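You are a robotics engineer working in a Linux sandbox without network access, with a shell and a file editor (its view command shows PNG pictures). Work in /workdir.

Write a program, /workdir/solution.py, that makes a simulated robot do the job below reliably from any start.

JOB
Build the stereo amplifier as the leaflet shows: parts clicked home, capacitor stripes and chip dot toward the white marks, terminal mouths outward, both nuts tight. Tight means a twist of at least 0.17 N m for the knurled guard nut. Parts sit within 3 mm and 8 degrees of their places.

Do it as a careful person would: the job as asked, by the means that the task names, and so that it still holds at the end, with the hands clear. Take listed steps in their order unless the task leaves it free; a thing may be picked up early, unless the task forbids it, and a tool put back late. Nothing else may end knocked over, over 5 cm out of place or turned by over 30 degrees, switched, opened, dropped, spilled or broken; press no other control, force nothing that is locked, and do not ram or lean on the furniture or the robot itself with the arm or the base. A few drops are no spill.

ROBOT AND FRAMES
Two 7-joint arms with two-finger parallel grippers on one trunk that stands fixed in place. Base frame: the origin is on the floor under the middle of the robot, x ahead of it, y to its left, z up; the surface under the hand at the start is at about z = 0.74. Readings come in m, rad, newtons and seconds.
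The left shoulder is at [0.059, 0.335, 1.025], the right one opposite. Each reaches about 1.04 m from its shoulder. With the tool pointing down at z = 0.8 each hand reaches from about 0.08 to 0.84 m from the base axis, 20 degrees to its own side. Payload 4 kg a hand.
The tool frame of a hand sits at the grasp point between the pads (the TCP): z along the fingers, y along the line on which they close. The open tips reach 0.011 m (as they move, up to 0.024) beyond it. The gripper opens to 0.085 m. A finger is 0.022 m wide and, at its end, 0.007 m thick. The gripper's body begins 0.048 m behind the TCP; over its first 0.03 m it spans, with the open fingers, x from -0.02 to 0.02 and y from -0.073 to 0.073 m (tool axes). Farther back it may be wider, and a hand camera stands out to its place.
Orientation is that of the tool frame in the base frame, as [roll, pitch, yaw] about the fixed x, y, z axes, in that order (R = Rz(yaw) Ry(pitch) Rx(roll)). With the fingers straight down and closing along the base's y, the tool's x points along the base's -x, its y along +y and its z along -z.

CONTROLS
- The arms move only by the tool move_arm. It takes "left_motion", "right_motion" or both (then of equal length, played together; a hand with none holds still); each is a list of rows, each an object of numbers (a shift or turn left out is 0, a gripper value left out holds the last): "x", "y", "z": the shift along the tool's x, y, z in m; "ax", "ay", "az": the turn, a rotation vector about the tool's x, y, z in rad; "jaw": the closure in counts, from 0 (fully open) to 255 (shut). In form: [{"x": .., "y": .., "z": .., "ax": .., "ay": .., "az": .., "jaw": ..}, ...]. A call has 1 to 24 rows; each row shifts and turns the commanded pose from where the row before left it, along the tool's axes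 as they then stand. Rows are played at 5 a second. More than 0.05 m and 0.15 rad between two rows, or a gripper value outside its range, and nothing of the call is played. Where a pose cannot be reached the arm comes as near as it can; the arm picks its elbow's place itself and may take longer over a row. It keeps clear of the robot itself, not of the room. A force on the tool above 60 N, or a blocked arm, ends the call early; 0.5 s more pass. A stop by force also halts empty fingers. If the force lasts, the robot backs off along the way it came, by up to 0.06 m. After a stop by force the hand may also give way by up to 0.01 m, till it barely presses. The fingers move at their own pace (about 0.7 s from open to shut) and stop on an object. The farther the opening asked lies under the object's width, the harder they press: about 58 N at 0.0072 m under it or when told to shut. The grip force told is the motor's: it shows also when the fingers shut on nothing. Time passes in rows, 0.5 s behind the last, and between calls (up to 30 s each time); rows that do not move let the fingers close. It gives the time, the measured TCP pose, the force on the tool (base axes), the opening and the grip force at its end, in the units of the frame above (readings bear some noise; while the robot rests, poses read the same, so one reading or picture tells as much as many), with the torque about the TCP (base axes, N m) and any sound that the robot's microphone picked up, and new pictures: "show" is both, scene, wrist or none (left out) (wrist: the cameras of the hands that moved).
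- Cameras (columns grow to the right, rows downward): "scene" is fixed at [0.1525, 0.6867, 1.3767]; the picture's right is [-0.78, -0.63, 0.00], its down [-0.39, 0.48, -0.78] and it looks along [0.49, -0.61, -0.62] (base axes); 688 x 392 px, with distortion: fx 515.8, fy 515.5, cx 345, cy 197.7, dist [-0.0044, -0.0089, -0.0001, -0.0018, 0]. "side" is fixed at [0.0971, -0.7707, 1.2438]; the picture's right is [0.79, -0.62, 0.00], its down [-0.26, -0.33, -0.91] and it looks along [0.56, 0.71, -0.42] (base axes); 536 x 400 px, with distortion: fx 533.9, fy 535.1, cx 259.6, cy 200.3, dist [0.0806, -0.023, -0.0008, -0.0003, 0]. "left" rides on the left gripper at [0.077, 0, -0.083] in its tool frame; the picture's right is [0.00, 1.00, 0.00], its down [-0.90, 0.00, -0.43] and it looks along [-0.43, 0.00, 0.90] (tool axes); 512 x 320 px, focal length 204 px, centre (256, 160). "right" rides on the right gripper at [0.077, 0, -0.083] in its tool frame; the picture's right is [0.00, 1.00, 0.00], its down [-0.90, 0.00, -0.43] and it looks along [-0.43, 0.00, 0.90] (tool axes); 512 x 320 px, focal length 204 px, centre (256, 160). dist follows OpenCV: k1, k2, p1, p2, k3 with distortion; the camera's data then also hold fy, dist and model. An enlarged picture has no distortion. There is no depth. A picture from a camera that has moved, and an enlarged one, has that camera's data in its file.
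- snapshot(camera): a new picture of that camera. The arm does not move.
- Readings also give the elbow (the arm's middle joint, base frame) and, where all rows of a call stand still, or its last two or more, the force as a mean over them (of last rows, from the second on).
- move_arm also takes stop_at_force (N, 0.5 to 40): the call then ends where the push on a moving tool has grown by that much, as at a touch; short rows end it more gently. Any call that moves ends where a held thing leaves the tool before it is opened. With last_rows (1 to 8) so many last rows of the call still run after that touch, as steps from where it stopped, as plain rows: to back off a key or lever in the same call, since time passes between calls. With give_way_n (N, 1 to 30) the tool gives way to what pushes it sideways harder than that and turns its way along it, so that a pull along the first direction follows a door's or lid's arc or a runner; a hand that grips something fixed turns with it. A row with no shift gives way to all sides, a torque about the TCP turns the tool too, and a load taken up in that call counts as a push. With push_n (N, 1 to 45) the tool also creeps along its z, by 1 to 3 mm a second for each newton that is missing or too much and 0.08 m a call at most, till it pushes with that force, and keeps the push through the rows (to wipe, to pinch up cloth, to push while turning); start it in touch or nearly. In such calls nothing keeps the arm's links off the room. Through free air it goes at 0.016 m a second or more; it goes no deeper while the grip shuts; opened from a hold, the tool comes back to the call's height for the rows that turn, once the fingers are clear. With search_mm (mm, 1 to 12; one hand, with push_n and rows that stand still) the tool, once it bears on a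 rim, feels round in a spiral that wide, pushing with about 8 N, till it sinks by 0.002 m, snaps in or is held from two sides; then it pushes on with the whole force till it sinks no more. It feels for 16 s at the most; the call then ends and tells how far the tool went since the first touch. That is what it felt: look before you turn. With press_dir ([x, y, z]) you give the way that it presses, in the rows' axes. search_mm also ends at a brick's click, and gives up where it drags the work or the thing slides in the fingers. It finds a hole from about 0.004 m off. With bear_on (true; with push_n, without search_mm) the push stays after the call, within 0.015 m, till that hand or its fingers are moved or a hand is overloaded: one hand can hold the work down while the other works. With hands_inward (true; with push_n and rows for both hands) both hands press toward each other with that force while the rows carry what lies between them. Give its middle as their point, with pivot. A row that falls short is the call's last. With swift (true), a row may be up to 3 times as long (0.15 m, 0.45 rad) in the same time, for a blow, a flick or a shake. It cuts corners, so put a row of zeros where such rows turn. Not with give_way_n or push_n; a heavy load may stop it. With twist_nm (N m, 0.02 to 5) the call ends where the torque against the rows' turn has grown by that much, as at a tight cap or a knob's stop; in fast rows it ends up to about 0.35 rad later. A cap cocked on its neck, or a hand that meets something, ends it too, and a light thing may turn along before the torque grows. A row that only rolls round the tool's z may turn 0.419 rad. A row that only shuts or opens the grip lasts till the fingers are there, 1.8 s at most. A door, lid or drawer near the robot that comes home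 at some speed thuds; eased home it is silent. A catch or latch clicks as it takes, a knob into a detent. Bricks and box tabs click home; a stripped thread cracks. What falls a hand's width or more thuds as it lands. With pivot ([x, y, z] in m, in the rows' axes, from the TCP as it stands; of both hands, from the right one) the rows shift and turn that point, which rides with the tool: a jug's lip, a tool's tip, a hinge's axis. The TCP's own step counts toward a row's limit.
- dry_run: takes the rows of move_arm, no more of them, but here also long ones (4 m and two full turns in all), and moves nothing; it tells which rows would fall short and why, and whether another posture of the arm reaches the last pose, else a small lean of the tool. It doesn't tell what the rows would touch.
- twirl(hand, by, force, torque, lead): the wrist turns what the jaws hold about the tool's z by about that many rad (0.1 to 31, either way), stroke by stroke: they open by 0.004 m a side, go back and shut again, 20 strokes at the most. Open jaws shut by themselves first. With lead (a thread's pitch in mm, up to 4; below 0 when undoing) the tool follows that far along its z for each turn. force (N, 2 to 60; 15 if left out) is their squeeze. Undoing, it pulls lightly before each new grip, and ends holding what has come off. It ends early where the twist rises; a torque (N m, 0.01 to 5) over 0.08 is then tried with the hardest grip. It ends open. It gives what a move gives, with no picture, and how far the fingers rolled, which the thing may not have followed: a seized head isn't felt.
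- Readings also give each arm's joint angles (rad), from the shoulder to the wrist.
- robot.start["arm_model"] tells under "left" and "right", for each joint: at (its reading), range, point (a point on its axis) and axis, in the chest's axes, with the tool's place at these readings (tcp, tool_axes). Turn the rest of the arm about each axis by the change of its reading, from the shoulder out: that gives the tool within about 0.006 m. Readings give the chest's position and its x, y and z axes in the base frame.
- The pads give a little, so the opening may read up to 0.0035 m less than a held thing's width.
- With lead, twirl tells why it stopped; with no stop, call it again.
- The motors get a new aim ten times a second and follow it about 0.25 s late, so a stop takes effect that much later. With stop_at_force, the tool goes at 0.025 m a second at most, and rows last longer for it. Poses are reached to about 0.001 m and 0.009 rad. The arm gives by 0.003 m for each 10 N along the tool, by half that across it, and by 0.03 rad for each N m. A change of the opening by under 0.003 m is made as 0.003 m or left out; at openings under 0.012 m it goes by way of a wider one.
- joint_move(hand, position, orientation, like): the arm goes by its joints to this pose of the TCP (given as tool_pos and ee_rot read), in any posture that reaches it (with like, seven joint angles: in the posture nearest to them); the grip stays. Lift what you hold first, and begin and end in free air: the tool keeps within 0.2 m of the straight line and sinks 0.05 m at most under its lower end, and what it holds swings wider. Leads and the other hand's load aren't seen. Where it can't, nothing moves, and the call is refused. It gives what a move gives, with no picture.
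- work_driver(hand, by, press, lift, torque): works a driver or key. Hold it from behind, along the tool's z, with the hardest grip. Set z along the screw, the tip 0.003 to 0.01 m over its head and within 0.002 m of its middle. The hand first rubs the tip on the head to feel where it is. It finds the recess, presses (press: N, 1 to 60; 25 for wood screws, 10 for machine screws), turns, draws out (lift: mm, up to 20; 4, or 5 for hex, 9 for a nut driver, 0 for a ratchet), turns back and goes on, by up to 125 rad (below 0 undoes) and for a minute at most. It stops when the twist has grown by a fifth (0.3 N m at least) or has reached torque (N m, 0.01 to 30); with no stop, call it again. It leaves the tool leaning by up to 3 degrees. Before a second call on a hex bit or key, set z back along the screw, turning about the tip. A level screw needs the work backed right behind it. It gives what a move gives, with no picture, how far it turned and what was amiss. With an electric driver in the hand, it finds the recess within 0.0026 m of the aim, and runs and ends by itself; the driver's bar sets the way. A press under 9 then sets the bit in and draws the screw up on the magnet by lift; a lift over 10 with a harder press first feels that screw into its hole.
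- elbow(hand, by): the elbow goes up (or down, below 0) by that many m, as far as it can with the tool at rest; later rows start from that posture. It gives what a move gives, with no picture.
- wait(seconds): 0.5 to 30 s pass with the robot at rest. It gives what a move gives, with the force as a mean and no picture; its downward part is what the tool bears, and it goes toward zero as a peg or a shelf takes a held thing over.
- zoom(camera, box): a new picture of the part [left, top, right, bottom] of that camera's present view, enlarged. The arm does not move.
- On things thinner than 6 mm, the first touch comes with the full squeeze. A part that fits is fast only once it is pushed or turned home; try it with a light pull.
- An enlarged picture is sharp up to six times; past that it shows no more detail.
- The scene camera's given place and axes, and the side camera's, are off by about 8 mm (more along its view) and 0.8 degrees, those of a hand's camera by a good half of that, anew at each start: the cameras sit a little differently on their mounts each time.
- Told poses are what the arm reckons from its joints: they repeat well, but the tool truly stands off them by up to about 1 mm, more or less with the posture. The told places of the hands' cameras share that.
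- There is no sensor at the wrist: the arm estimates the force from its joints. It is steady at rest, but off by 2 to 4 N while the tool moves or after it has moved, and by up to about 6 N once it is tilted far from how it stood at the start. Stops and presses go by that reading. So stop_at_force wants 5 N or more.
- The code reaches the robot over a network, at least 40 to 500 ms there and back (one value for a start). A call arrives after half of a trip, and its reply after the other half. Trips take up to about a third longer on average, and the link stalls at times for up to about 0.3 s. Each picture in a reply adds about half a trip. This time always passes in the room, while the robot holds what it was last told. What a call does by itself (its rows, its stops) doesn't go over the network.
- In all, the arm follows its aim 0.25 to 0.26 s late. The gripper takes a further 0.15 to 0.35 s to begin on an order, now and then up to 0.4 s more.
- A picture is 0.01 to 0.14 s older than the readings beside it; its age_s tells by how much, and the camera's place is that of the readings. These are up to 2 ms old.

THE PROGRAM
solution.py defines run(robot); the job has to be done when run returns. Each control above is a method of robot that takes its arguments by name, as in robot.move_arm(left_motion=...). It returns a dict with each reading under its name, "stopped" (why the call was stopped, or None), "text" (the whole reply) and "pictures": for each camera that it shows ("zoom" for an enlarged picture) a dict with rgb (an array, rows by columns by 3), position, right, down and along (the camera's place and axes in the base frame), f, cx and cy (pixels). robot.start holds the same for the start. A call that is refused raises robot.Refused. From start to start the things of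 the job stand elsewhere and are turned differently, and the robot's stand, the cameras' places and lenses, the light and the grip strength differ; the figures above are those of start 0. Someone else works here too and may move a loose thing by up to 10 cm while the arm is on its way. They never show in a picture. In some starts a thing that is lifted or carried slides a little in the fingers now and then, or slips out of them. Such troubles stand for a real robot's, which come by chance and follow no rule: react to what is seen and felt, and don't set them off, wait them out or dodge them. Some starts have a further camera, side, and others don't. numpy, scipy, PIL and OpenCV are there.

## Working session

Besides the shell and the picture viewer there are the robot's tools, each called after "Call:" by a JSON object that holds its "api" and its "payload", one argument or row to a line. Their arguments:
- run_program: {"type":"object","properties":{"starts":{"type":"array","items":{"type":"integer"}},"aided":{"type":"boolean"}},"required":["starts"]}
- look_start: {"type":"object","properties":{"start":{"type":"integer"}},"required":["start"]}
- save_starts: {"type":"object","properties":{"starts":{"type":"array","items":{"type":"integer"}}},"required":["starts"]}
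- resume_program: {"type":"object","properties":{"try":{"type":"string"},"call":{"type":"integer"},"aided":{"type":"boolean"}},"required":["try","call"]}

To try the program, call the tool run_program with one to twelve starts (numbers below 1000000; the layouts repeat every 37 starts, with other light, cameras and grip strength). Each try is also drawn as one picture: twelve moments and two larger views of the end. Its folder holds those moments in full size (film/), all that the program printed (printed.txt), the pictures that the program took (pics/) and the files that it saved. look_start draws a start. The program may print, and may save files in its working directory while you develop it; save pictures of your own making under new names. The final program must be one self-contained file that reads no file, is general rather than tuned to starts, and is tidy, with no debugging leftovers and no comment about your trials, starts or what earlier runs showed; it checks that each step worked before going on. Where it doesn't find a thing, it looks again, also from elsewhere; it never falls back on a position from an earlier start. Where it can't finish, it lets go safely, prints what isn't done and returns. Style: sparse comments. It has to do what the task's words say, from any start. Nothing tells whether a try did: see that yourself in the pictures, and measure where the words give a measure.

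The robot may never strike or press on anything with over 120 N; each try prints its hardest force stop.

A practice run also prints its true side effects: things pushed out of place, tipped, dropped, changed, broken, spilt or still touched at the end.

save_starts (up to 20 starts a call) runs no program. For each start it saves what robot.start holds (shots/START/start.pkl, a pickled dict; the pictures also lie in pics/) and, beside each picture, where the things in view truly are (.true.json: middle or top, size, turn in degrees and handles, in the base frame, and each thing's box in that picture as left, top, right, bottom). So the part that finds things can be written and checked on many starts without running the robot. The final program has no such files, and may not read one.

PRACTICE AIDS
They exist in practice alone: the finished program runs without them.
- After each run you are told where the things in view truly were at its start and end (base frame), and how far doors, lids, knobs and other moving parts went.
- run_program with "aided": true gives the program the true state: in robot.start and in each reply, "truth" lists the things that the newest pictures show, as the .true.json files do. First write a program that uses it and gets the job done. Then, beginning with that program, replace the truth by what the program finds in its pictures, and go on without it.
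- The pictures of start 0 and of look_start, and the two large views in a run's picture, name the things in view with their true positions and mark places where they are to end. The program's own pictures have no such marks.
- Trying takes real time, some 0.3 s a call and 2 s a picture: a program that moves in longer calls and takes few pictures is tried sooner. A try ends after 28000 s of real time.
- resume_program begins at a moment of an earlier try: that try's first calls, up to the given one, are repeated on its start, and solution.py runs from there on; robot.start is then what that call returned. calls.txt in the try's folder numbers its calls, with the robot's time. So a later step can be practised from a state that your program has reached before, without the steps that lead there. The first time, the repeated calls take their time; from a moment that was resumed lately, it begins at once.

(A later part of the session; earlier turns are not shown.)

```bash
cd /workdir; cat src/j_assembly.py
```

```text
# ---------------------------------------------------------------- taking a part and putting it in

def shifts_in_hand(kind, closing, ray):
    """How a held part may have moved: which way, how many mm, by how many degrees, with what play, and how unlikely."""
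    if ray is None:
        yield -EZ, 0, 0, (0.12, 0.25, 0.15), 0
    else:
        yield from ((ray, far, 0, (0.25, 0.25, 0.6), 0.011 * abs(far)) for far in (0, -2, 2))
    for far in (2, 4, 6.5, 9):
        yield -EZ, far, 0, (0.25, 0.25, 1.5), 0.06 + 0.004 * far
    for far, swing in itertools.product((0, 3), (-8, 8, -17, 17)):
        yield -EZ, far, swing, (0.15, 0.25, 0.3 + 0.4 * far), 0.06 + 0.004 * (far + abs(swing))
    for aside, far, swing in itertools.product((-45, -20, 20, 45), (3, 5.5, 8, 10.5), (0, -12, 12) if kind.folds else [0]):
        yield turn(closing * aside * DEG) @ -EZ, far, swing, (0.8, 0.25, 1.2), 0.17


class Errand:
    """One move of one part by one hand. held is the part's pose in the tool's frame."""

    def __init__(self, shop, thing, move):
        self.shop, self.thing, self.move = shop, thing, move
        self.arm, self.kind, self.held = move.arm, thing.kind, inverse(move.hold)
        self.opening, self.window = move.width + SLACK, min(0.075 + 2.2 * thing.kind.shape.radius, 0.4)
        self.taken, self.carrying, self.snaps = False, False, 0

    def middle(self):
        return apply(self.arm.tool @ self.held, self.kind.shape.middle)

    def clicked(self):
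        """Whether the part was heard to snap in, and not to pop out again."""
        return self.shop.snaps() > self.snaps

    def sight(self, pose):
        """The part's pose as the hand above it sees it, and the way from it to the camera."""
        kind, spot = self.kind, self.thing.spot
        self.arm.rest()
        view, screens, best = self.arm.photo(spot, self.window), self.shop.screens(spot, self.thing), None
        for shift in [0 * EZ] + [4 * MM * heading(a * DEG) for a in range(0, 360, 60)]:
            prior = held_loosely(shifted(pose, shift), np.eye(3), (3, 3, 0.25), (0.3, 0.3, 4))
            seen = rated([view], kind, prior[0], (3, 2, 1, 0.6, 0.5), prior, screens)
            best = seen if best is None or seen.merit > best.merit else best
            if convincing(best) and best.support > 0.78:
                break
        view.held, view.name = pose, kind.name
        log('sight', keep(view, 'sight'), best.support, best.merit, (best.pose[:3, 3] - pose[:3, 3]) * 1e3, gap(pose, best.pose)[3:] / DEG)
        if best.support < (0.62 if best.merit > 5 else 0.8):
            raise Gone(f"the {kind.name} isn't where it was")
        if marks_elsewhere(view, kind, best.pose, screens):
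            raise Gone(f"the {kind.name} seems to lie another way round")
        return kind.twin_near(best.pose, pose), view.pose[:3, 3] - spot

    def reach_round(self, pose, ray):
        """Lowers the fingers beside the part. Where they come near the ground, they feel for it and so correct the pose."""
        arm, move = self.arm, self.move
        fingers = apply(move.start @ move.hold, hand_points(round(self.opening / MM))[0])
        room, grasp = self.shop.relief([self.thing]).room(fingers, 0), pose @ move.hold
        depth = room + 2.5 * MM if room < 3 * MM else 0
        arm.settle(lifted(grasp, 0.03), 0.8 * MM)
        if arm.feel_down(grasp[2, 3] - depth, 7) > depth + 3 * MM:
            raise Blocked(f"the fingers met something beside the {self.kind.name}")
        log('down', room * 1e3, (arm.tool[:3, 3] - grasp[:3, 3]) * 1e3, arm.force)
        if depth:
            arm.follow([lifted(arm.aim, grasp[2, 3] - depth - arm.aim[2, 3])] * 2)
            ground = arm.tool[2, 3] - grasp[2, 3] + room
            log('ground', ground * 1e3, arm.force)
            if ground > -1.5 * MM:
                return shifted(pose, ray / ray[2] * ground)
        return pose

    def pick(self):
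        shop, arm, move, middle = self.shop, self.arm, self.move, self.kind.shape.middle
        shop.take_turn(arm)
        pose = lifted(move.start, 0.4 * self.thing.error)
        arm.travel(lifted(pose @ move.hold, 0.05), shop.relief(), opening=self.opening, onward=0.053)
        pose, ray = self.sight(pose)
        pose = self.reach_round(pose, ray)
        arm.settle(pose @ move.hold, 0.5 * MM)
        self.held = shifted(self.held, (apply(inverse(arm.tool) @ pose, middle) - apply(self.held, middle)) * [1, 0, 1])
        arm.grip(move.width - 9 * MM)
        log('grip', arm.opening * 1e3, move.width * 1e3, arm.force, gap(pose @ move.hold, arm.tool)[:3] * 1e3, arm.reply[arm.hand + '_grasp_force'])
        if not -3.6 * MM < arm.opening - move.width < 1.6 * MM:
            raise Gone(f"the fingers didn't close on the {self.kind.name} as they should")
        arm.holding, self.taken, self.carrying = arm.opening, True, True
        arm.rise(0.045)
        arm.rest()
        self.see_hold(arm.photo(self.middle(), self.window), ray)

    def see_hold(self, view, ray=None):
        """Measures how the part sits between the pads. It may have slid or swung since it was last seen.

        Just after the pick it may also be off along the ray on which it was sighted, or have rolled between the pads.
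        """
        kind, pose, closing = self.kind, view.tool @ self.held, view.tool[:3, 1]
        middle, fits = apply(pose, kind.shape.middle), []
        screens = self.shop.screens(middle, self.thing)
        loose = [1, 1, 1, 1, 1, 0.08 if ray is not None and kind is CAPACITOR else 1]
        for way, far, swing, play, doubt in shifts_in_hand(kind, closing, ray):
            way, Q = unit(way - closing * (way @ closing)), turn(closing * swing * DEG)
            start = frame(Q, middle - Q @ middle + way * far * MM) @ pose
            _, stiff = held_loosely(start, np.c_[np.cross(closing, way), closing, way], play, (0.3, 2 if swing else 0.4, 0.3))
            seen = fit([view], kind.shape, start, (2, 1.2, 0.8, 0.5), (start, stiff * np.outer(loose, loose)), screens)
            fits.append((seen.support - doubt, seen.pose))
            if fits[0][0] > 0.8:
                break
        new = inverse(view.tool) @ kind.twin_near(max(fits, key=lambda f: f[0])[1], pose)
        view.held, view.name = self.held, kind.name
        log('hand', keep(view, 'hand'), fits[0][0], max(f[0] for f in fits), int(np.argmax([f[0] for f in fits])), (apply(new, kind.shape.middle) - apply(self.held, kind.shape.middle)) * 1e3, (self.held[:3, :3] @ gap(self.held, new)[3:] / DEG)[1], self.arm.opening * 1e3)
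        self.held = new

    def carry(self, pose, height):
        """Brings the part so high over a pose."""
        shape = self.kind.shape
        load = apply(self.held, np.vstack([shape.hull[::3], shape.edge[::8]]))
        self.arm.travel(lifted(pose, height) @ inverse(self.held), self.shop.relief([self.thing]), load, onward=height + 0.004)
        self.arm.rest()

    def let_go(self, pose):
        self.arm.grip(self.opening)
        self.thing.see(self.kind, pose)
        self.carrying = False
        self.arm.rise(0.05)

    def put_down(self, pose):
        arm = self.arm
        self.carry(pose, 0.03)
        self.see_hold(arm.photo(self.middle(), self.window))
        goal = pose @ inverse(self.held)
        arm.follow(line(arm.aim, lifted(goal, 0.025)))
        height = arm.feel_down(goal[2, 3] - 4 * MM) - 4 * MM
        log('put', (arm.tool[:3, 3] - goal[:3, 3]) * 1e3, arm.force)
        if height > 6 * MM and pose is not self.move.start:
            raise Blocked(f"something lies where the {self.kind.name} was to be put down")
        self.let_go(arm.tool @ self.held)

    def see_board(self, view, screens):
        """The board's pose as this view has it, with the arm's error in that posture."""
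        board, best = self.shop.board, None
        ring = [view.pose[:3, :3] @ heading(a * DEG) for a in range(0, 360, 60)]
        for shift in [0 * EZ] + [way * far * MM for far in (2.5, 5) for way in ring]:
            start = shifted(board, shift)
            seen = fit([view], BOARD, start, (2.5, 1.5, 0.8, 0.5), (start, stiffness(MM, 0.1 * DEG)), screens[2:])
            best = seen if best is None or seen.support > best.support + 0.01 else best
            if best.support > 0.72:
                break
        point = view.onto_level(view.size / 2, 0)
        log('board', best.support, len(best.matches[0][0].points), (apply(best.pose @ inverse(board), point) - point) * 1e3, gap(board, best.pose)[3:] / DEG, np.linalg.norm(shift) * 1e3)
        if best.support < 0.44:
            raise Shifted("the board isn't where it was")
        return best.pose

    def line_up(self, seat, rim):
        """Brings the part over its seat; gives the tool's pose for when it is home."""
        self.carry(self.shop.board @ seat, rim + 0.009)
        middle = self.middle()
        view = self.arm.photo(middle - EZ * (rim / 2 + 0.008), self.window + 0.04 + rim)
        self.see_hold(view)
        pose, screens = view.tool @ self.held, self.shop.screens(middle, self.thing)
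        if marks_elsewhere(view, self.kind, pose, screens):
            raise Gone(f"the {self.kind.name} seems to be held another way round")
        board = self.see_board(view, screens + [(self.kind.shape, pose)])
        return board @ seat @ inverse(self.held)

    def insert(self, place):
        """Sets the part into its place as far as the fingers' hold can push it; gives how high it then stood."""
        arm, kind = self.arm, self.kind
        seat = kind.twin_near(place, inverse(self.shop.board) @ self.move.end)
        rim = kind.rim - place[2, 3]
        entered = rim - max(1.2 * MM, rim / 4)
        for attempt, twist in enumerate(np.array([0, 0.9, -0.9]) * MM / kind.shape.radius):
            goal, strayed = self.line_up(seat @ frame(spin(twist)), rim), False
            arm.settle(lifted(goal, rim + 2.5 * MM))
            height = arm.feel_down(goal[2, 3] - 4 * MM) - 4 * MM
            log('touch', (arm.tool[:3, 3] - goal[:3, 3]) * 1e3, 'rim', rim * 1e3, arm.force)
            sunk = height < entered
            if height > (entered if kind.push or kind is NUT else 2.5 * MM) and not self.clicked():
                found = "two sides" in arm.push(10, search_mm=3)["text"]
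                arm.ease_off()
                height = arm.feel_down(goal[2, 3] - 4 * MM) - 4 * MM
                aside = np.linalg.norm((arm.tool - goal)[:2, 3])
                strayed = aside > 5 * MM
                self.shop.jolted |= strayed
                lodged = (found or attempt == 2) and not strayed and height < rim + MM < 6 * MM
                sunk = lodged or height < entered and aside < 8 * MM
                log('searched', sunk, (arm.tool[:3, 3] - goal[:3, 3]) * 1e3)
            if kind.push and (sunk or not strayed) and not self.clicked():
                arm.push(min(kind.push, 14))
                if kind.push > 14 and not self.clicked():
                    arm.push(kind.push)
                arm.ease_off()
            log('pushed', self.clicked(), (arm.tool[:3, 3] - goal[:3, 3]) * 1e3)
            if (sunk and (kind is not NUT or self.screw(attempt == 2))) or self.clicked():
                self.let_go(self.shop.board @ seat)
                return height
            arm.rise(goal[2, 3] + rim + 0.009 - arm.tool[2, 3])
        raise Trouble(f"the {kind.name} doesn't go in")

    def screw(self, for_good):
        """Turns the nut down till it is tight. One that jams early or doesn't take is undone, to be set on anew."""
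        arm, turned = self.arm, 0.0
        arm.push(6)
        for _ in range(6):
            turned += arm.twirl(25, SNUG)
            if "torque" in (arm.reply["stopped"] or ""):
                break
        else:
            turned = 0.0
        if turned > 32:
            arm.twirl(0.35, TIGHT, 60)
            return True
        if for_good:
            self.shop.doubts.append("a nut didn't come tight")
            return True
        for _ in range(6):
            if arm.twirl(-25, TIGHT) == 0 or arm.opening < self.move.width + 2 * MM:
                break
        if abs(arm.opening - self.move.width) > 3.6 * MM:
            raise Gone("the nut didn't come off in the hand")
        arm.holding = arm.opening
        return False

    def inspect(self, place):
        """Looks whether the part stands in its place, from a second side if in doubt; gives how high it stands."""
        shop, kind, seat = self.shop, self.kind, self.shop.board @ place
        spot, window, views = apply(seat, kind.shape.middle), self.window + 0.04, []
        while len(views) < 2:
            if views or shop.active.opening < 5 * MM:
                views.append(shop.look_closely(spot, views, window))
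            else:
                shop.active.rest()
                views.append(shop.active.photo(spot, window))
            views[-1].correct(shop.board @ inverse(self.see_board(views[-1], shop.screens(spot))))
            seen = guess_in_place(views, kind, seat, shop.screens(spot, self.thing))
            aside, tilt = np.linalg.norm((seen.pose - seat)[:2, 3]), np.linalg.norm(gap(seat, seen.pose)[3:])
            straight = aside < 1.5 * MM + 0.004 * tilt and tilt < kind.wobble
            views[-1].held, views[-1].name = seen.pose, kind.name
            log('seated', keep(views[-1], 'seated'), seen.support, seen.merit, (seen.pose - seat)[:3, 3] * 1e3, gap(seat, seen.pose)[3:] / DEG, straight)
            if straight and seen.support > 0.68:
                break
        if seen.support < (0.42 if straight else 0.55):
            raise Gone(f"the {kind.name} isn't to be seen in its place")
        if not straight:
            self.thing.see(kind, seen.pose)
            raise Trouble(f"the {kind.name} sits askew")
        return (seen.pose - seat)[2, 3]

    def press_home(self, place):
        """Presses on the part's top with shut fingers; tells whether it is home."""
        kind = self.kind
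        arm, pose = self.shop.poise(apply(self.shop.board @ place, EZ * kind.shape.high[2]), self.thing)
        arm.feel_down(pose[2, 3] - 3 * MM)
        log('press', arm.hand, (arm.tool[:3, 3] - pose[:3, 3]) * 1e3)
        for force in (20, 33, 45) if kind.push else (10,):
            if not self.clicked():
                arm.push(force)
        if kind.push and not self.clicked():
            arm.play([lifted(arm.aim, -k * MM) for k in (1, 2, 3, 4, 4, 4)])
            log('  extra', arm.force, extra(arm.reply))
        arm.ease_off()
        height = arm.tool[2, 3] - pose[2, 3]
        log('pressed', self.clicked(), (arm.tool[:3, 3] - pose[:3, 3]) * 1e3)
        arm.rise(0.04)
        return self.clicked() if kind.push else height < 2.5 * MM

    def build_in(self, place):
        """Tells whether the part is home."""
        self.snaps = self.shop.snaps()
        height = self.insert(place)
        if self.clicked() or self.kind is NUT:
            return True
        self.inspect(place)
        if self.kind is SLEEVE or not self.kind.push and height < 2.5 * MM or self.press_home(place):
            return True
        height = self.inspect(place)
        self.thing.see(self.kind, lifted(self.shop.board @ place, height))
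        return False


# ---------------------------------------------------------------- the whole job

def persist(step, *arguments):
    for _ in range(2):
        with contextlib.suppress(Trouble):
            return step(*arguments)
        log('TROUBLE in', step.__name__)
    return step(*arguments)


class Assembly(Workshop):

    def __init__(self, robot):
        super().__init__(robot)
        self.errand = self.thing = None
        self.shunned, self.doubts = [], []

    def snaps(self):
        return sum(arm.snaps for arm in self.arms)

    def poise(self, top, thing, shift=0 * EZ):
        """Brings shut fingers over the top of a part; gives the arm and the pose in which they touch it."""
        arms = sorted(self.arms, key=lambda arm: arm is not self.active)
        for arm, pose in itertools.islice(pressing_poses(arms, top, self.relief([thing]), shift), 0, 24, 4):
            self.take_turn(arm)
            with contextlib.suppress(OutOfReach):
                arm.travel(lifted(pose, 0.03), self.relief(), opening=SHUT, onward=0.035)
                arm.settle(lifted(pose, 0.012), 0.6 * MM)
                return arm, pose
        raise OutOfReach(f"the fingers can't get at the {thing.kind.name}")

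    def draw_out(self, thing, place):
        """Draws a part that no grasp fits into the open, under the finger tips."""
        kind, relief = thing.kind, self.relief([thing])
        top = np.r_[thing.spot[:2], apply(thing.pose, kind.shape.hull)[:, 2].max()]
        shifts = ways_out(kind, thing.true_pose, relief)[:16]
        helpful = (s for s in shifts if plan(self.arms, kind, shifted(thing.true_pose, s), place, relief, self.shunned)[0])
        for shift in itertools.chain(helpful, shifts):
            with contextlib.suppress(OutOfReach):
                log('DRAG', thing.kind.name, thing.spot * 1e3, shift * 1e3)
                arm, pose = self.poise(top, thing, shift)
                arm.feel_down(pose[2, 3] - 8 * MM)
                arm.push(6, shift)
                arm.ease_off()
                raise Gone(f"the {kind.name} has been drawn out")
        raise Gone(f"the fingers can't get at the {kind.name}")

    def next_move(self, kind, place):
        """Plans an errand for a loose part of the kind; tells whether it ends in the place.

        A part whose marks haven't been seen is first stood up on the bench.
        """
        if self.jolted:
            self.find_board_again()
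        self.gather([kind], SLANTS)
        things = sorted(self.loose([kind]), key=lambda thing: np.linalg.norm(thing.spot - self.active.tool[:3, 3]))
        if not things:
            raise Stuck(f"no {kind.name} is to be found")
        for self.thing in things:
            goal, relief = self.board @ place, self.relief([self.thing])
            if not self.thing.marks_seen:
                goal = resting(kind, np.eye(3), next(free_spots(self.arms, relief, self.thing.spot), self.thing.spot))
            move, last = plan(self.arms, kind, self.thing.true_pose, goal, relief, self.shunned)
            if move:
                log('== PLAN', kind.name, move.arm.hand, *(round(float(np.sign(T[2, 0]) * angle(T[:3, 2], -EZ) / DEG)) for T in (move.start @ move.hold, move.end @ move.hold)), float(move.cost), last, self.thing.spot * 1e3, move.end[:3, 3] * 1e3)
                self.errand = Errand(self, self.thing, move)
                return last and self.thing.marks_seen
        self.draw_out(self.thing, self.board @ place)

    def recover(self, trouble):
        """Frees the hand, and looks again at what the trouble has put in doubt."""
        arm, errand, thing = self.active, self.errand, self.thing
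        dropped = errand and errand.carrying and not arm.holding
        near = thing.spot if thing and isinstance(trouble, Gone) and not dropped else arm.tool[:3, 3]
        if errand and (arm.holding or not errand.taken):
            self.shunned.append((errand.arm, (errand.move.end if errand.taken else errand.move.start) @ errand.move.hold))
        if arm.tool[2, 3] < 0.12:
            if not arm.holding:
                arm.grip(max(arm.opening, errand.opening if errand else 0))
            with contextlib.suppress(OutOfReach):
                arm.rise(0.04)
        if arm.holding:
            errand.put_down(errand.move.start)
        lost = [thing] if isinstance(trouble, Gone) or dropped else []
        if isinstance(trouble, Blocked):
            lost += [t for t in self.loose() if np.linalg.norm((t.spot - near)[:2]) < 0.12]
        self.things = [t for t in self.things if t.kind and t not in lost]
        self.errand = self.thing = None
        if isinstance(trouble, (Shifted, Blocked)):
            self.find_board_again()
        self.gather([t.kind for t in lost if t], SLANTS[:2], near)
        for t in lost:
            if t and t.kind in self.missing():
                self.look_again(t)

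    def build_in(self, kind, place):
        """Works at one part till it is home."""
        trouble, unheard = None, 0
        for _ in range(20):
            try:
                if trouble:
                    self.recover(trouble)
                trouble = self.errand = self.thing = None
                last = self.next_move(kind, place)
                self.errand.pick()
                if not last:
                    self.errand.put_down(self.errand.move.end)
                    if not self.thing.marks_seen:
                        raise Gone(f"the marks of the {kind.name} haven't been seen")
                    continue
                home = self.errand.build_in(place)
                unheard += not home
                if home or unheard > 2:
                    self.doubts += [f"the {kind.name} may not be fully home"] * (not home)
                    self.thing.place, self.shunned = place, []
                    return
            except Trouble as error:
                log('TROUBLE', type(error).__name__, error, self.active.tool[:3, 3] * 1e3)
                trouble = error
        raise Stuck(f"the {kind.name} couldn't be put in: {trouble}")

    def prepare(self):
        views = self.find_board()
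        for arm, view in zip(self.arms, views):
            persist(self.calibrate, arm)
            view.told = arm.agreed @ view.told
            arm.placed(view)
        persist(self.note_fixtures, views)
        persist(self.gather, KIT, SLANTS[:2])

    def clear_off(self):
        """Sets down what a hand still holds, and takes both hands away."""
        for arm in self.arms:
            with contextlib.suppress(Trouble):
                if arm.holding:
                    arm.feel_down(TABLE)
                    arm.grip(arm.opening + SLACK)
                if arm.tool[2, 3] < 0.12:
                    arm.rise(0.05)
            with contextlib.suppress(Trouble):
                self.park(arm)


def run(robot):
    assembly = Assembly(robot)
    steps = [(kind, place) for kind in KIT for place in kind.places]
    try:
        assembly.prepare()
        while steps:
            assembly.build_in(*steps[0])
            steps.pop(0)
        if assembly.snaps() < sum(len(kind.places) for kind in KIT if kind.push):
            assembly.doubts.append("not every part was heard to click home and stay")
    except (Stuck, Trouble, robot.Refused) as reason:
        print(f"Stopped: {reason}. Not put in:", ", ".join(kind.name for kind, _ in steps))
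    for doubt in assembly.doubts:
        print("Not done for sure:", doubt)
    assembly.clear_off()
```

```bash
cd /workdir; cat src/e_arm.py; cat dev/build.py; cat dev/t_log.py dev/t_exp.py dev/t_res.py
```

```text
# ---------------------------------------------------------------- the arms

SNUG, TIGHT = 0.26, 0.45  # N m, with a margin for the error of the arm's estimate


class Trouble(Exception):
    """A step didn't work out; the caller looks again and tries anew."""


class OutOfReach(Trouble):
    pass


class Gone(Trouble):
    """A part isn't where it was."""


class Blocked(Trouble):
    """The hand met something that it didn't know of."""


class Shifted(Trouble):
    """The board isn't where it was."""


class Stuck(Exception):
    """The job can't be finished."""


def lean_and_yaw(R):
    lean = turn_onto(-EZ, R[:, 2])
    flat = lean.T @ R @ DOWN
    return turn_vector(lean), np.arctan2(flat[1, 0], flat[0, 0])


def wrapped(a):
    return (a + np.pi) % (2 * np.pi) - np.pi


def between(A, B, share, yaw_change):
    (lean0, yaw0), (lean1, _) = lean_and_yaw(A[:3, :3]), lean_and_yaw(B[:3, :3])
    R = turn(lean0 + (lean1 - lean0) * share) @ spin(yaw0 + yaw_change * share) @ DOWN
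    return frame(R, A[:3, 3] + (B[:3, 3] - A[:3, 3]) * share)


def line(A, B, yaw_change=None, pace=1.0):
    """Poses from A to B, near enough to each other to be played as rows."""
    (lean0, yaw0), (lean1, yaw1) = lean_and_yaw(A[:3, :3]), lean_and_yaw(B[:3, :3])
    change = wrapped(yaw1 - yaw0) if yaw_change is None else yaw_change
    turning = abs(change) + np.linalg.norm(lean1 - lean0)
    count = int(max(np.linalg.norm(B[:3, 3] - A[:3, 3]) / 0.04, turning / 0.14) / pace) + 1
    return [between(A, B, share, change) for share in np.arange(1, count + 1) / count]


class Arm:
    """One arm, with its poses in the frame on which both arms agree."""
    UPPER, FORE, WRIST, SWIVEL = 0.421, 0.314, 0.3095, 0.2
    EASY = -0.45, 0.35, -0.8, 1.6, 0.25, 1.35

    def __init__(self, robot, hand):
        self.robot, self.hand = robot, hand
        self.side = 1 if hand == "left" else -1
        start = robot.start
        self.shoulder = np.array(start["chest position"]) + np.array(start["arm_model"][hand]["point"][1])
        self.agreed, self.mount = np.eye(4), np.eye(4)
        self.holding, self.snaps = 0.0, 0
        self.note(start)
        self.aim = self.tool
        self.camera = inverse(self.tool) @ View(start["pictures"][hand]).told
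        lens = start["pictures"][hand]
        self.f, self.centre = lens["f"], np.array([lens["cx"], lens["cy"]])
        self.size = np.array(lens["rgb"].shape[1::-1])

    def note(self, reply):
        hand = self.hand
        self.reply = reply
        told = frame(Rotation.from_euler("xyz", reply[hand + "_ee_rot"]).as_matrix(), reply[hand + "_tool_pos"])
        self.tool = self.agreed @ told
        self.opening = reply[hand + "_gripper_width"]
        self.joints = np.array(reply[hand + "_joint angles"])
        self.elbow = np.array(reply[hand + "_elbow"])
        self.force = np.array(reply.get(hand + "_mean force", reply[hand + "_force"]))
        heard = " ".join(re.findall("heard:.*", reply.get("text", "")))
        self.snaps += heard.count("snap") + heard.count("click") - heard.count("pop")
        if 'heard' in reply.get('text', ''): log('HEARD', self.hand, extra(reply))
        if self.holding and ("left the tool" in (reply["stopped"] or "") or self.opening < self.holding - 4 * MM):
            log('SLIP', self.hand, self.tool[:3, 3] * 1e3, self.opening * 1e3, self.holding * 1e3, extra(reply))
            self.holding, self.aim = 0.0, self.tool
            raise Gone("the part slipped out")
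        return reply

    def order(self, control, **arguments):
        try:
            return self.note(getattr(self.robot, control)(**arguments))
        except self.robot.Refused as refusal:
            raise OutOfReach(str(refusal))

    def agree(self, correction):
        self.agreed, self.shoulder = correction @ self.agreed, apply(correction, self.shoulder)
        self.tool, self.aim = correction @ self.tool, correction @ self.aim

    def elbow_circle(self, wrist):
        span = wrist - self.shoulder
        distance = np.linalg.norm(span, axis=-1)
        u = span / distance[..., None]
        up = unit(EZ - u * u[..., 2:])
        cos = np.clip((self.UPPER ** 2 + distance ** 2 - self.FORE ** 2) / (2 * self.UPPER * distance), -1, 1)
        return distance, u * cos[..., None], up, self.side * np.cross(up, u), np.sqrt(1 - cos ** 2)[..., None]

    def swivel(self):
        _, _, up, out, _ = self.elbow_circle(self.tool[:3, 3] - self.WRIST * self.tool[:3, 2])
        upper = apply(self.agreed, self.elbow) - self.shoulder
        return np.arctan2(upper @ out, upper @ up)

    def posture(self, T, swivel=SWIVEL):
        """Stretch, wrist bend, wrist roll and forearm heading for tool poses, from a plain model of the arm."""
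        y, z = T[..., :3, 1], T[..., :3, 2]
        wrist = T[..., :3, 3] - self.WRIST * z
        distance, forward, up, out, sin = self.elbow_circle(wrist)
        fore = unit(wrist - self.shoulder - self.UPPER * (forward + sin * (np.cos(swivel) * up + np.sin(swivel) * out)))
        hinge = unit(np.cross(fore, z))
        roll = wrapped(np.pi + self.side * np.arctan2((np.cross(hinge, y) * z).sum(-1), (hinge * y).sum(-1)))
        return distance, np.arccos(np.clip((fore * z).sum(-1), -1, 1)), roll

    def strain(self, T):
        """0 for a pose that is easy to take, 1 and more for one that is likely out of reach."""
        distance, bend, roll = self.posture(T)
        wrist = T[..., :3, 3] - self.WRIST * T[..., :3, 2]
        return np.max([0 * distance, (distance - 0.67) / 0.058, (0.40 - distance) / 0.08, (bend - 1.7) / 0.27,
                       (0.5 - bend) / 0.25, (np.abs(roll) - 2.5) / 0.42, (0.2 - wrist[..., 0] + self.shoulder[0]) / 0.08,
                       np.minimum(wrist[..., 2] - SHELF + 0.02, wrist[..., 0] + 0.08) / 0.02], 0)

    def twist(self):
        """How far the arm is from its easy posture; above 1 it is cramped, or its wrist is bent the other way."""
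        return max(abs(self.swivel() - self.SWIVEL) / 0.8, np.abs(self.joints[[0, 2, 4]]).max() / 2.2, 2 * (self.joints[5] < 0))

    def rows(self, poses):
        steps = [gap(before, pose) for before, pose in zip([self.aim, *poses], poses)]
        return [dict(zip(("x", "y", "z", "ax", "ay", "az"), map(float, step))) for step in steps]

    def reaches(self, poses):
        """Whether the arm can follow the poses from where it is."""
        poses = poses[::-1][::(len(poses) - 1) // 24 + 1][::-1]
        try:
            text = self.robot.dry_run(**{self.hand + "_motion": self.rows(poses)})["text"]
            if "fall short" in text: log('SHORT', self.hand, len(poses), self.strain(np.array(poses)).max(), self.swivel(), self.joints, re.sub(r'row (\d+, )+', 'row ', text)[:200])
            return "fall short" not in text
        except self.robot.Refused:
            return False

    def play(self, poses, opening=None, **options):
        """Follows the poses; gives the last reply, early if a call was stopped."""
        for first in range(0, len(poses), 24):
            part = poses[first:first + 24]
            rows = self.rows(part)
            if opening is not None and first == 0:
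                rows[0]["jaw"] = round(np.interp(opening, [0, 0.0088, 0.0285, 0.0525, 0.085], [255, 230, 170, 100, 0]))
            reply = self.order("move_arm", **{self.hand + "_motion": rows}, **options)
            self.aim = part[-1]
            if reply["stopped"] or "out of reach" in reply["text"]:
                self.aim = self.tool
                break
        return reply

    def follow(self, poses, opening=None):
        reply = self.play(poses, opening)
        miss = gap(poses[-1], self.tool)
        if reply["stopped"] or np.linalg.norm(miss[:3]) > 0.01 or np.linalg.norm(miss[3:]) > 0.08:
            log('FOLLOW', miss * 1e3, self.force, self.joints, extra(reply))
            self.play(line(self.aim, self.tool))
            failure = OutOfReach if "out of reach" in reply["text"] else Blocked
            raise failure(f"the {self.hand} hand didn't get where it should")

    def settle(self, goal, tolerance=0.25 * MM):
        """Goes to a pose nearby and takes up what the joints' friction leaves over."""
        self.follow(line(self.aim, goal) + [goal])
        for _ in range(3):
            miss = gap(self.tool, goal)
            if np.linalg.norm(miss[:3]) + 0.04 * np.linalg.norm(miss[3:]) < tolerance:
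                break
            self.follow([nudged(goal, 0.8 * miss)] * 2)
            self.aim = goal

    def rise(self, height):
        self.follow(line(self.aim, lifted(self.aim, height), pace=0.6))
        self.aim = self.tool

    def feel_down(self, level, force=6):
        """Lowers the TCP slowly to the level; gives how far above it the hand came to bear.

        The force reading errs in motion, so a touch has to be felt twice.
        """
        for _ in range(6):
            before = self.tool[2, 3]
            reply = self.play(line(self.aim, lifted(self.aim, level - self.aim[2, 3]), pace=0.1), stop_at_force=force)
            log('   feel', (self.tool[2, 3] - level) * 1e3, self.force, bool(reply['stopped']))
            if not reply["stopped"] or before - self.tool[2, 3] < MM:
                break
        return self.tool[2, 3] - level

    def push(self, force, shift=0 * EZ, **options):
        """Pushes straight down. The arm's give would skew a plain push away from the shoulder."""
        way = self.tool[:3, :3].T @ unit(0.25 * unit((self.shoulder - self.tool[:3, 3]) * [1, 1, 0]) - EZ)
        poses = [shifted(self.aim, shift * share) for share in np.linspace(0, 1, 6 + int(np.linalg.norm(shift) / (4 * MM)))]
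        reply = self.play(poses, push_n=force, press_dir=way.tolist(), **options)
        log('  push', force, options, self.tool[:3, 3] * 1e3, 'F', self.force, extra(reply))
        return reply

    def ease_off(self):
        self.push(2)
        self.aim = self.tool

    def grip(self, opening):
        self.holding = 0.0
        self.play([self.aim], opening)

    def twirl(self, by, torque, force=20):
        """Turns a nut down, or off if by is below 0, till it takes the torque; gives how far the fingers rolled."""
        self.holding = 0.0
        reply = self.order("twirl", hand=self.hand, by=by, force=force, torque=torque, lead=np.copysign(0.8, by))
        self.aim = self.tool
        log('twirl', self.tool[:3, 3] * 1e3, self.force, self.opening * 1e3, extra(reply))
        rolled = re.search(r"rolled: (-?[\d.]+)", reply["text"])
        return abs(float(rolled[1])) if rolled else 0.0

    def rest(self):
        self.order("wait", seconds=0.5)

    def crossing(self, first, last, change, pull, pace=1.0):
        """A way from first to last that turns by the change, its middle pulled toward an easy pose."""
        half = between(first, last, 0.5, change)
        half[:2, 3] += pull * (self.shoulder + [0.45, -0.1 * self.side, 0] - half[:3, 3])[:2]
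        half[:3, :3] = turn(-pull * lean_and_yaw(half[:3, :3])[0]) @ half[:3, :3]
        return line(first, half, change / 2, pace) + line(half, last, change / 2, pace)

    def awkwardness(self, poses):
        """How much a way would wind the wrist to its end or straighten it; either swings the elbow toward the trunk."""
        _, bend, roll = self.posture(np.array([self.aim, *poses]))
        roll = np.unwrap(roll + np.pi * (self.joints[5] < 0))
        roll = np.abs(roll + 2 * np.pi * round((self.joints[6] - roll[0]) / (2 * np.pi)))
        unsure = roll[-1] > 3.3 or self.joints[5] < 0.3 and len(poses) > 6
        return round(np.maximum(roll - 2.8, 0).sum() + 3 * np.maximum(0.3 - bend, 0).sum() + 6 * unsure)

    def routes(self, goal, relief, opening, load, limit, long_way):
        """Ways to the goal, no more awkward than the limit: up, across at a level that clears everything, and down."""
        start = self.aim
        change = wrapped(lean_and_yaw(goal[:3, :3])[1] - lean_and_yaw(start[:3, :3])[1])
        changes = [change] + [change - np.copysign(2 * np.pi, change)] * int(long_way and self.joints[5] > 0.3)
        ways = itertools.product(changes, (0, 0.5, 1))
        ways = {way: self.awkwardness(self.crossing(start, goal, *way)) for way in ways}
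        for way in sorted((way for way in ways if ways[way] <= limit), key=ways.get):
            for level in min(start[2, 3], goal[2, 3]) + np.array([0, 15, 30, 50, 75, 100, 135, 175, 220]) * MM:
                first, last = (lifted(T, max(level - T[2, 3], 0)) for T in (start, goal))
                if relief.passes(np.array([first] + self.crossing(first, last, *way, 0.35)), opening, load).all():
                    up = line(start, first) + [first] if level > start[2, 3] else []
                    down = [last] + line(last, goal) if level > goal[2, 3] else []
                    yield up + self.crossing(first, last, *way) + down
                    break

    def go(self, goal, relief, load=NOTHING, opening=None, onward=0.0, limit=np.inf, long_way=True):
        """Takes a way to the goal from whose end the hand can sink onward, if there is one."""
        for route in self.routes(goal, relief, max(self.opening, opening or 0), load, limit, long_way):
            if self.reaches(route + [lifted(goal, -onward)]):
                log('    go', self.hand, len(route), self.awkwardness(route), bool(self.holding), self.joints, self.swivel())
                self.follow(route, opening)
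                log('    went', self.joints, self.swivel())
                return True
        return False

    def travel(self, goal, relief, load=NOTHING, opening=None, onward=0.0):
        """Goes to the goal through free air."""
        self.tuck_elbow()
        if (self.holding or self.twist() < 1) and self.go(goal, relief, load, opening, onward, limit=5):
            return
        if self.twist() > 0.5:
            self.unwind(relief, load)
        if not self.go(goal, relief, load, opening, onward):
            raise OutOfReach(f"the {self.hand} hand finds no way")

    def withdraw(self, offset, relief, load=NOTHING):
        """Goes to a spot before the shoulder, turned in any way that suits the arm."""
        lean, yaw = lean_and_yaw(self.aim[:3, :3])
        spot = self.shoulder + np.array(offset) * [1, self.side, 1]
        limits = (3, np.inf) if self.joints[5] > 0.3 else (np.inf,)
        for limit, kept, change in itertools.product(limits, (0, 1), (0, 0.9, -0.9, 1.8, -1.8, 2.7, -2.7)):
            goal = frame(turn(kept * lean) @ spin(yaw + change) @ DOWN, spot)
            easy = self.joints[5] < 0 or abs(self.posture(goal)[2]) < 2.5
            if easy and self.go(goal, relief, load, limit=limit, long_way=False):
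                return
        raise OutOfReach(f"the {self.hand} hand finds no way back")

    def unwind(self, relief, load=NOTHING):
        """Brings the joints back to their easy posture, high over the table's near side."""
        log('UNWIND', self.hand, self.joints, self.swivel())
        self.withdraw((0.36, -0.03, 0.02), relief, load)
        goal = frame(spin(self.side * 1.5) @ DOWN, self.tool[:3, 3])
        told, easy = inverse(self.agreed) @ goal, np.r_[self.EASY, self.posture(goal)[2]]
        flipped = wrapped(easy * [1, 1, 1, 1, 1, -1, 1] + [0, 0, 0, 0, np.pi, 0, np.pi])
        for like in (easy, flipped, easy):
            with contextlib.suppress(OutOfReach):
                self.order("joint_move", hand=self.hand, position=told[:3, 3].tolist(), like=like.tolist(),
                           orientation=Rotation.from_matrix(told[:3, :3]).as_euler("xyz").tolist())
                self.aim = self.tool
            log('unwound', self.joints, self.swivel(), self.twist())
            if self.twist() < 0.6:
                return

    def tuck_elbow(self):
        swivel = self.swivel()
        if swivel > 0.9:
            _, _, up, _, sin = self.elbow_circle(self.tool[:3, 3] - self.WRIST * self.tool[:3, 2])
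            by = self.UPPER * sin[0] * up[2] * (np.cos(0.4) - np.cos(swivel))
            with contextlib.suppress(OutOfReach):
                self.order("elbow", hand=self.hand, by=float(by))

    def photo(self, point=None, width=None):
        """An enlarged picture, about `width` wide at the point; the whole picture without one."""
        if point is None:
            picture = self.robot.snapshot(camera=self.hand)["pictures"][self.hand]
        else:
            local = apply(inverse(self.tool @ self.camera @ self.mount), point)
            wide = int(np.clip(self.f * width / local[2], 88, self.size[0])) // 8 * 8
            box = np.array([wide, wide * self.size[1] // self.size[0]])
            corner = np.clip(self.centre + self.f * local[:2] / local[2] - box / 2, 0, self.size - box).astype(int)
            picture = self.robot.zoom(camera=self.hand, box=[*map(int, corner), *map(int, corner + box)])["pictures"]["zoom"]
        view = View(picture, self.hand, self.opening)
        view.told = self.agreed @ view.told
        return self.placed(view)

    def placed(self, view):
        view.pose = view.told @ self.mount
        view.tool = view.told @ inverse(self.camera)
        view.screens = [(hand_screen(view.opening), view.tool)]
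        return view
import glob,sys
src=''.join(open(f).read() for f in sorted(glob.glob('/workdir/src/[a-y]_*.py')))
open('/workdir/dev/S.py','w').write(src)
if len(sys.argv)>1:
    open('/workdir/solution.py','w').write(src+''.join(open(f).read() for f in sys.argv[1:] if f!='final'))


import pickle, time, collections, traceback, resource
np.set_printoptions(precision=1, suppress=True, linewidth=220)
_n = collections.Counter(); _t0 = time.time(); _calls = [0]
def log(*a):
    with open('log.txt', 'a') as f: print(f'[{time.time()-_t0:.0f}]', *(f'{x:.2f}' if isinstance(x, float) else x for x in a), file=f)
def _vd(v): return {k: x for k, x in v.__dict__.items() if k in ('rgb','f','centre','size','told','pose','hand','opening','tool','held','name')}
def keep(v, n):
    _n[n] += 1; n = f'{n}_{_n[n]:03d}'
    pickle.dump(_vd(v), open(n + '.pkl', 'wb')); return n
def extra(reply):
    return ' | '.join(l for l in reply['text'].split('\n') if not re.match(r'\s*(left_|right_|time_s|chest|(left|right) joints allow)', l))[:400].replace('the force on the tool changed by as much as was asked; the commanded pose now lies on the row\'s line, as far along as the tool got', 'touch')
def checkpoint(w, name):
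    d = dict(things=[{**t.__dict__, 'kind': t.kind.name} for t in w.things if t.kind], leaflet=w.leaflet, board=w.board, clutter=np.packbits(w.clutter), active=w.active.hand,
             references=[(s, _vd(v)) for s, v in w.references] if name == 'p0' else None,
             arms=[{k: v for k, v in a.__dict__.items() if k not in ('robot', 'reply')} for a in w.arms])
    pickle.dump(d, open(name + '.ck', 'wb')); log('CKPT', name, 'time', w.active.reply['time_s'], 'cpu', time.process_time(), 'MB', resource.getrusage(0).ru_maxrss // 1024)
def restore(robot, path):
    d = pickle.load(open(path, 'rb')); w = Assembly.__new__(Assembly); w.robot = robot; w.arms = []
    for s in d['arms']:
        a = Arm.__new__(Arm); a.__dict__.update(s); a.robot = robot; w.arms.append(a)
    w.active = w.arms[HANDS.index(d['active'])]; w.leaflet = d['leaflet']; w.board = d['board']; w.bench = bare_bench(w.leaflet); w.wary = w.jolted = False
    w.cleared = np.zeros(Relief.SIZE, np.uint8); w.clutter = np.unpackbits(d['clutter'])[:Relief.SIZE.prod()].reshape(Relief.SIZE); w.note_clutter(NOTHING)
    w.things, w.references, w.shunned, w.doubts, w.errand, w.thing = [], [], [], [], None, None
    for s, vd in pickle.load(open(re.sub(r'p\d+\.ck', 'p0.ck', path), 'rb'))['references']:
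        v = View.__new__(View); v.__dict__.update(vd); v.screens = [(hand_screen(v.opening), v.tool)]; w.references.append((s, v))
    for s in d['things']:
        t = Thing(None); t.__dict__.update(s); t.kind = [k for k in KIT if k.name == s['kind']][0]; w.things.append(t)
    for a in w.arms: a.rest()
    return w
def build(w, skip=0, stop=99):
    todo = [(k, p) for k in KIT for p in k.places]
    for n, (kind, place) in list(enumerate(todo))[skip:stop]:
        w.build_in(kind, place); checkpoint(w, f'p{n + 1}')
def finish(w):
    log('DOUBTS', w.doubts); print('doubts', w.doubts); w.clear_off(); log('END')

def run(robot):
    w = Assembly(robot)
    try:
        w.prepare(); checkpoint(w, 'p0')
        build(w)
    except Exception:
        log('CRASH', traceback.format_exc()); print(traceback.format_exc()[-200:])
    finish(w)

def run(robot):
    w = restore(robot, '/workdir/runs/023_start68/p18.ck')
    def tr(arm):
        T = robot.snapshot(camera=arm.hand)['truth']; T = T['things'] if isinstance(T, dict) else T
        return [t['yaw'] for t in T if 'nut' in t['name'] or 'chassis' in t['name'] or 'plate' in t['name']]
    thing = [t for t in w.things if t.kind is NUT and t.spot[1] < 0][0]
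    move, last = plan(w.arms, NUT, thing.pose, thing.pose, w.relief([thing]), [])
    e = Errand(w, thing, move); arm = move.arm; w.take_turn(arm)
    arm.travel(lifted(move.start @ move.hold, 0.05), w.relief(), opening=e.opening, onward=0.053)
    pose, ray = e.sight(move.start); arm.settle(lifted(pose @ move.hold, .02)); arm.settle(pose @ move.hold, 0.5 * MM)
    def tw(by, force, torque):
        r = arm.order("twirl", hand=arm.hand, by=by, force=force, torque=torque, lead=float(np.copysign(0.8, by))); arm.aim = arm.tool
        log('TWIRL', by, force, torque, tr(arm), arm.tool[:3, 3] * 1e3, extra(r))
    def show(tag):
        r = arm.reply; log(tag, f'lag {gap(arm.tool, arm.aim)[5]:.3f}', r[arm.hand + '_ft_torque'], arm.force, arm.opening * 1e3, r[arm.hand + '_grasp_force'], arm.joints[6], tr(arm), extra(r)[:80])
    log('start', tr(arm)); tw(-1.0, 60, 1.0)
    arm.grip(0.0); arm.rest(); show('grip')
    for sign, n in ((1, 17), (-1, 12), (1, 12)):
        for k in range(n):
            arm.play([arm.aim @ frame(spin(sign * .02 * j)) for j in range(1, 6)]); show('TW')
    arm.play([arm.aim @ frame(spin(-.1 * j)) for j in range(1, 12)]); show('back')
    for q in (.1, .2, .3, .4, .5):
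        arm.play([arm.aim @ frame(spin(.06 * j)) for j in range(1, 24)], twist_nm=q); show(f'twist{q}')
        arm.play([arm.aim @ frame(spin(-.1 * j)) for j in range(1, 9)]); show('back')
    arm.grip(e.opening); arm.rise(.05)
```

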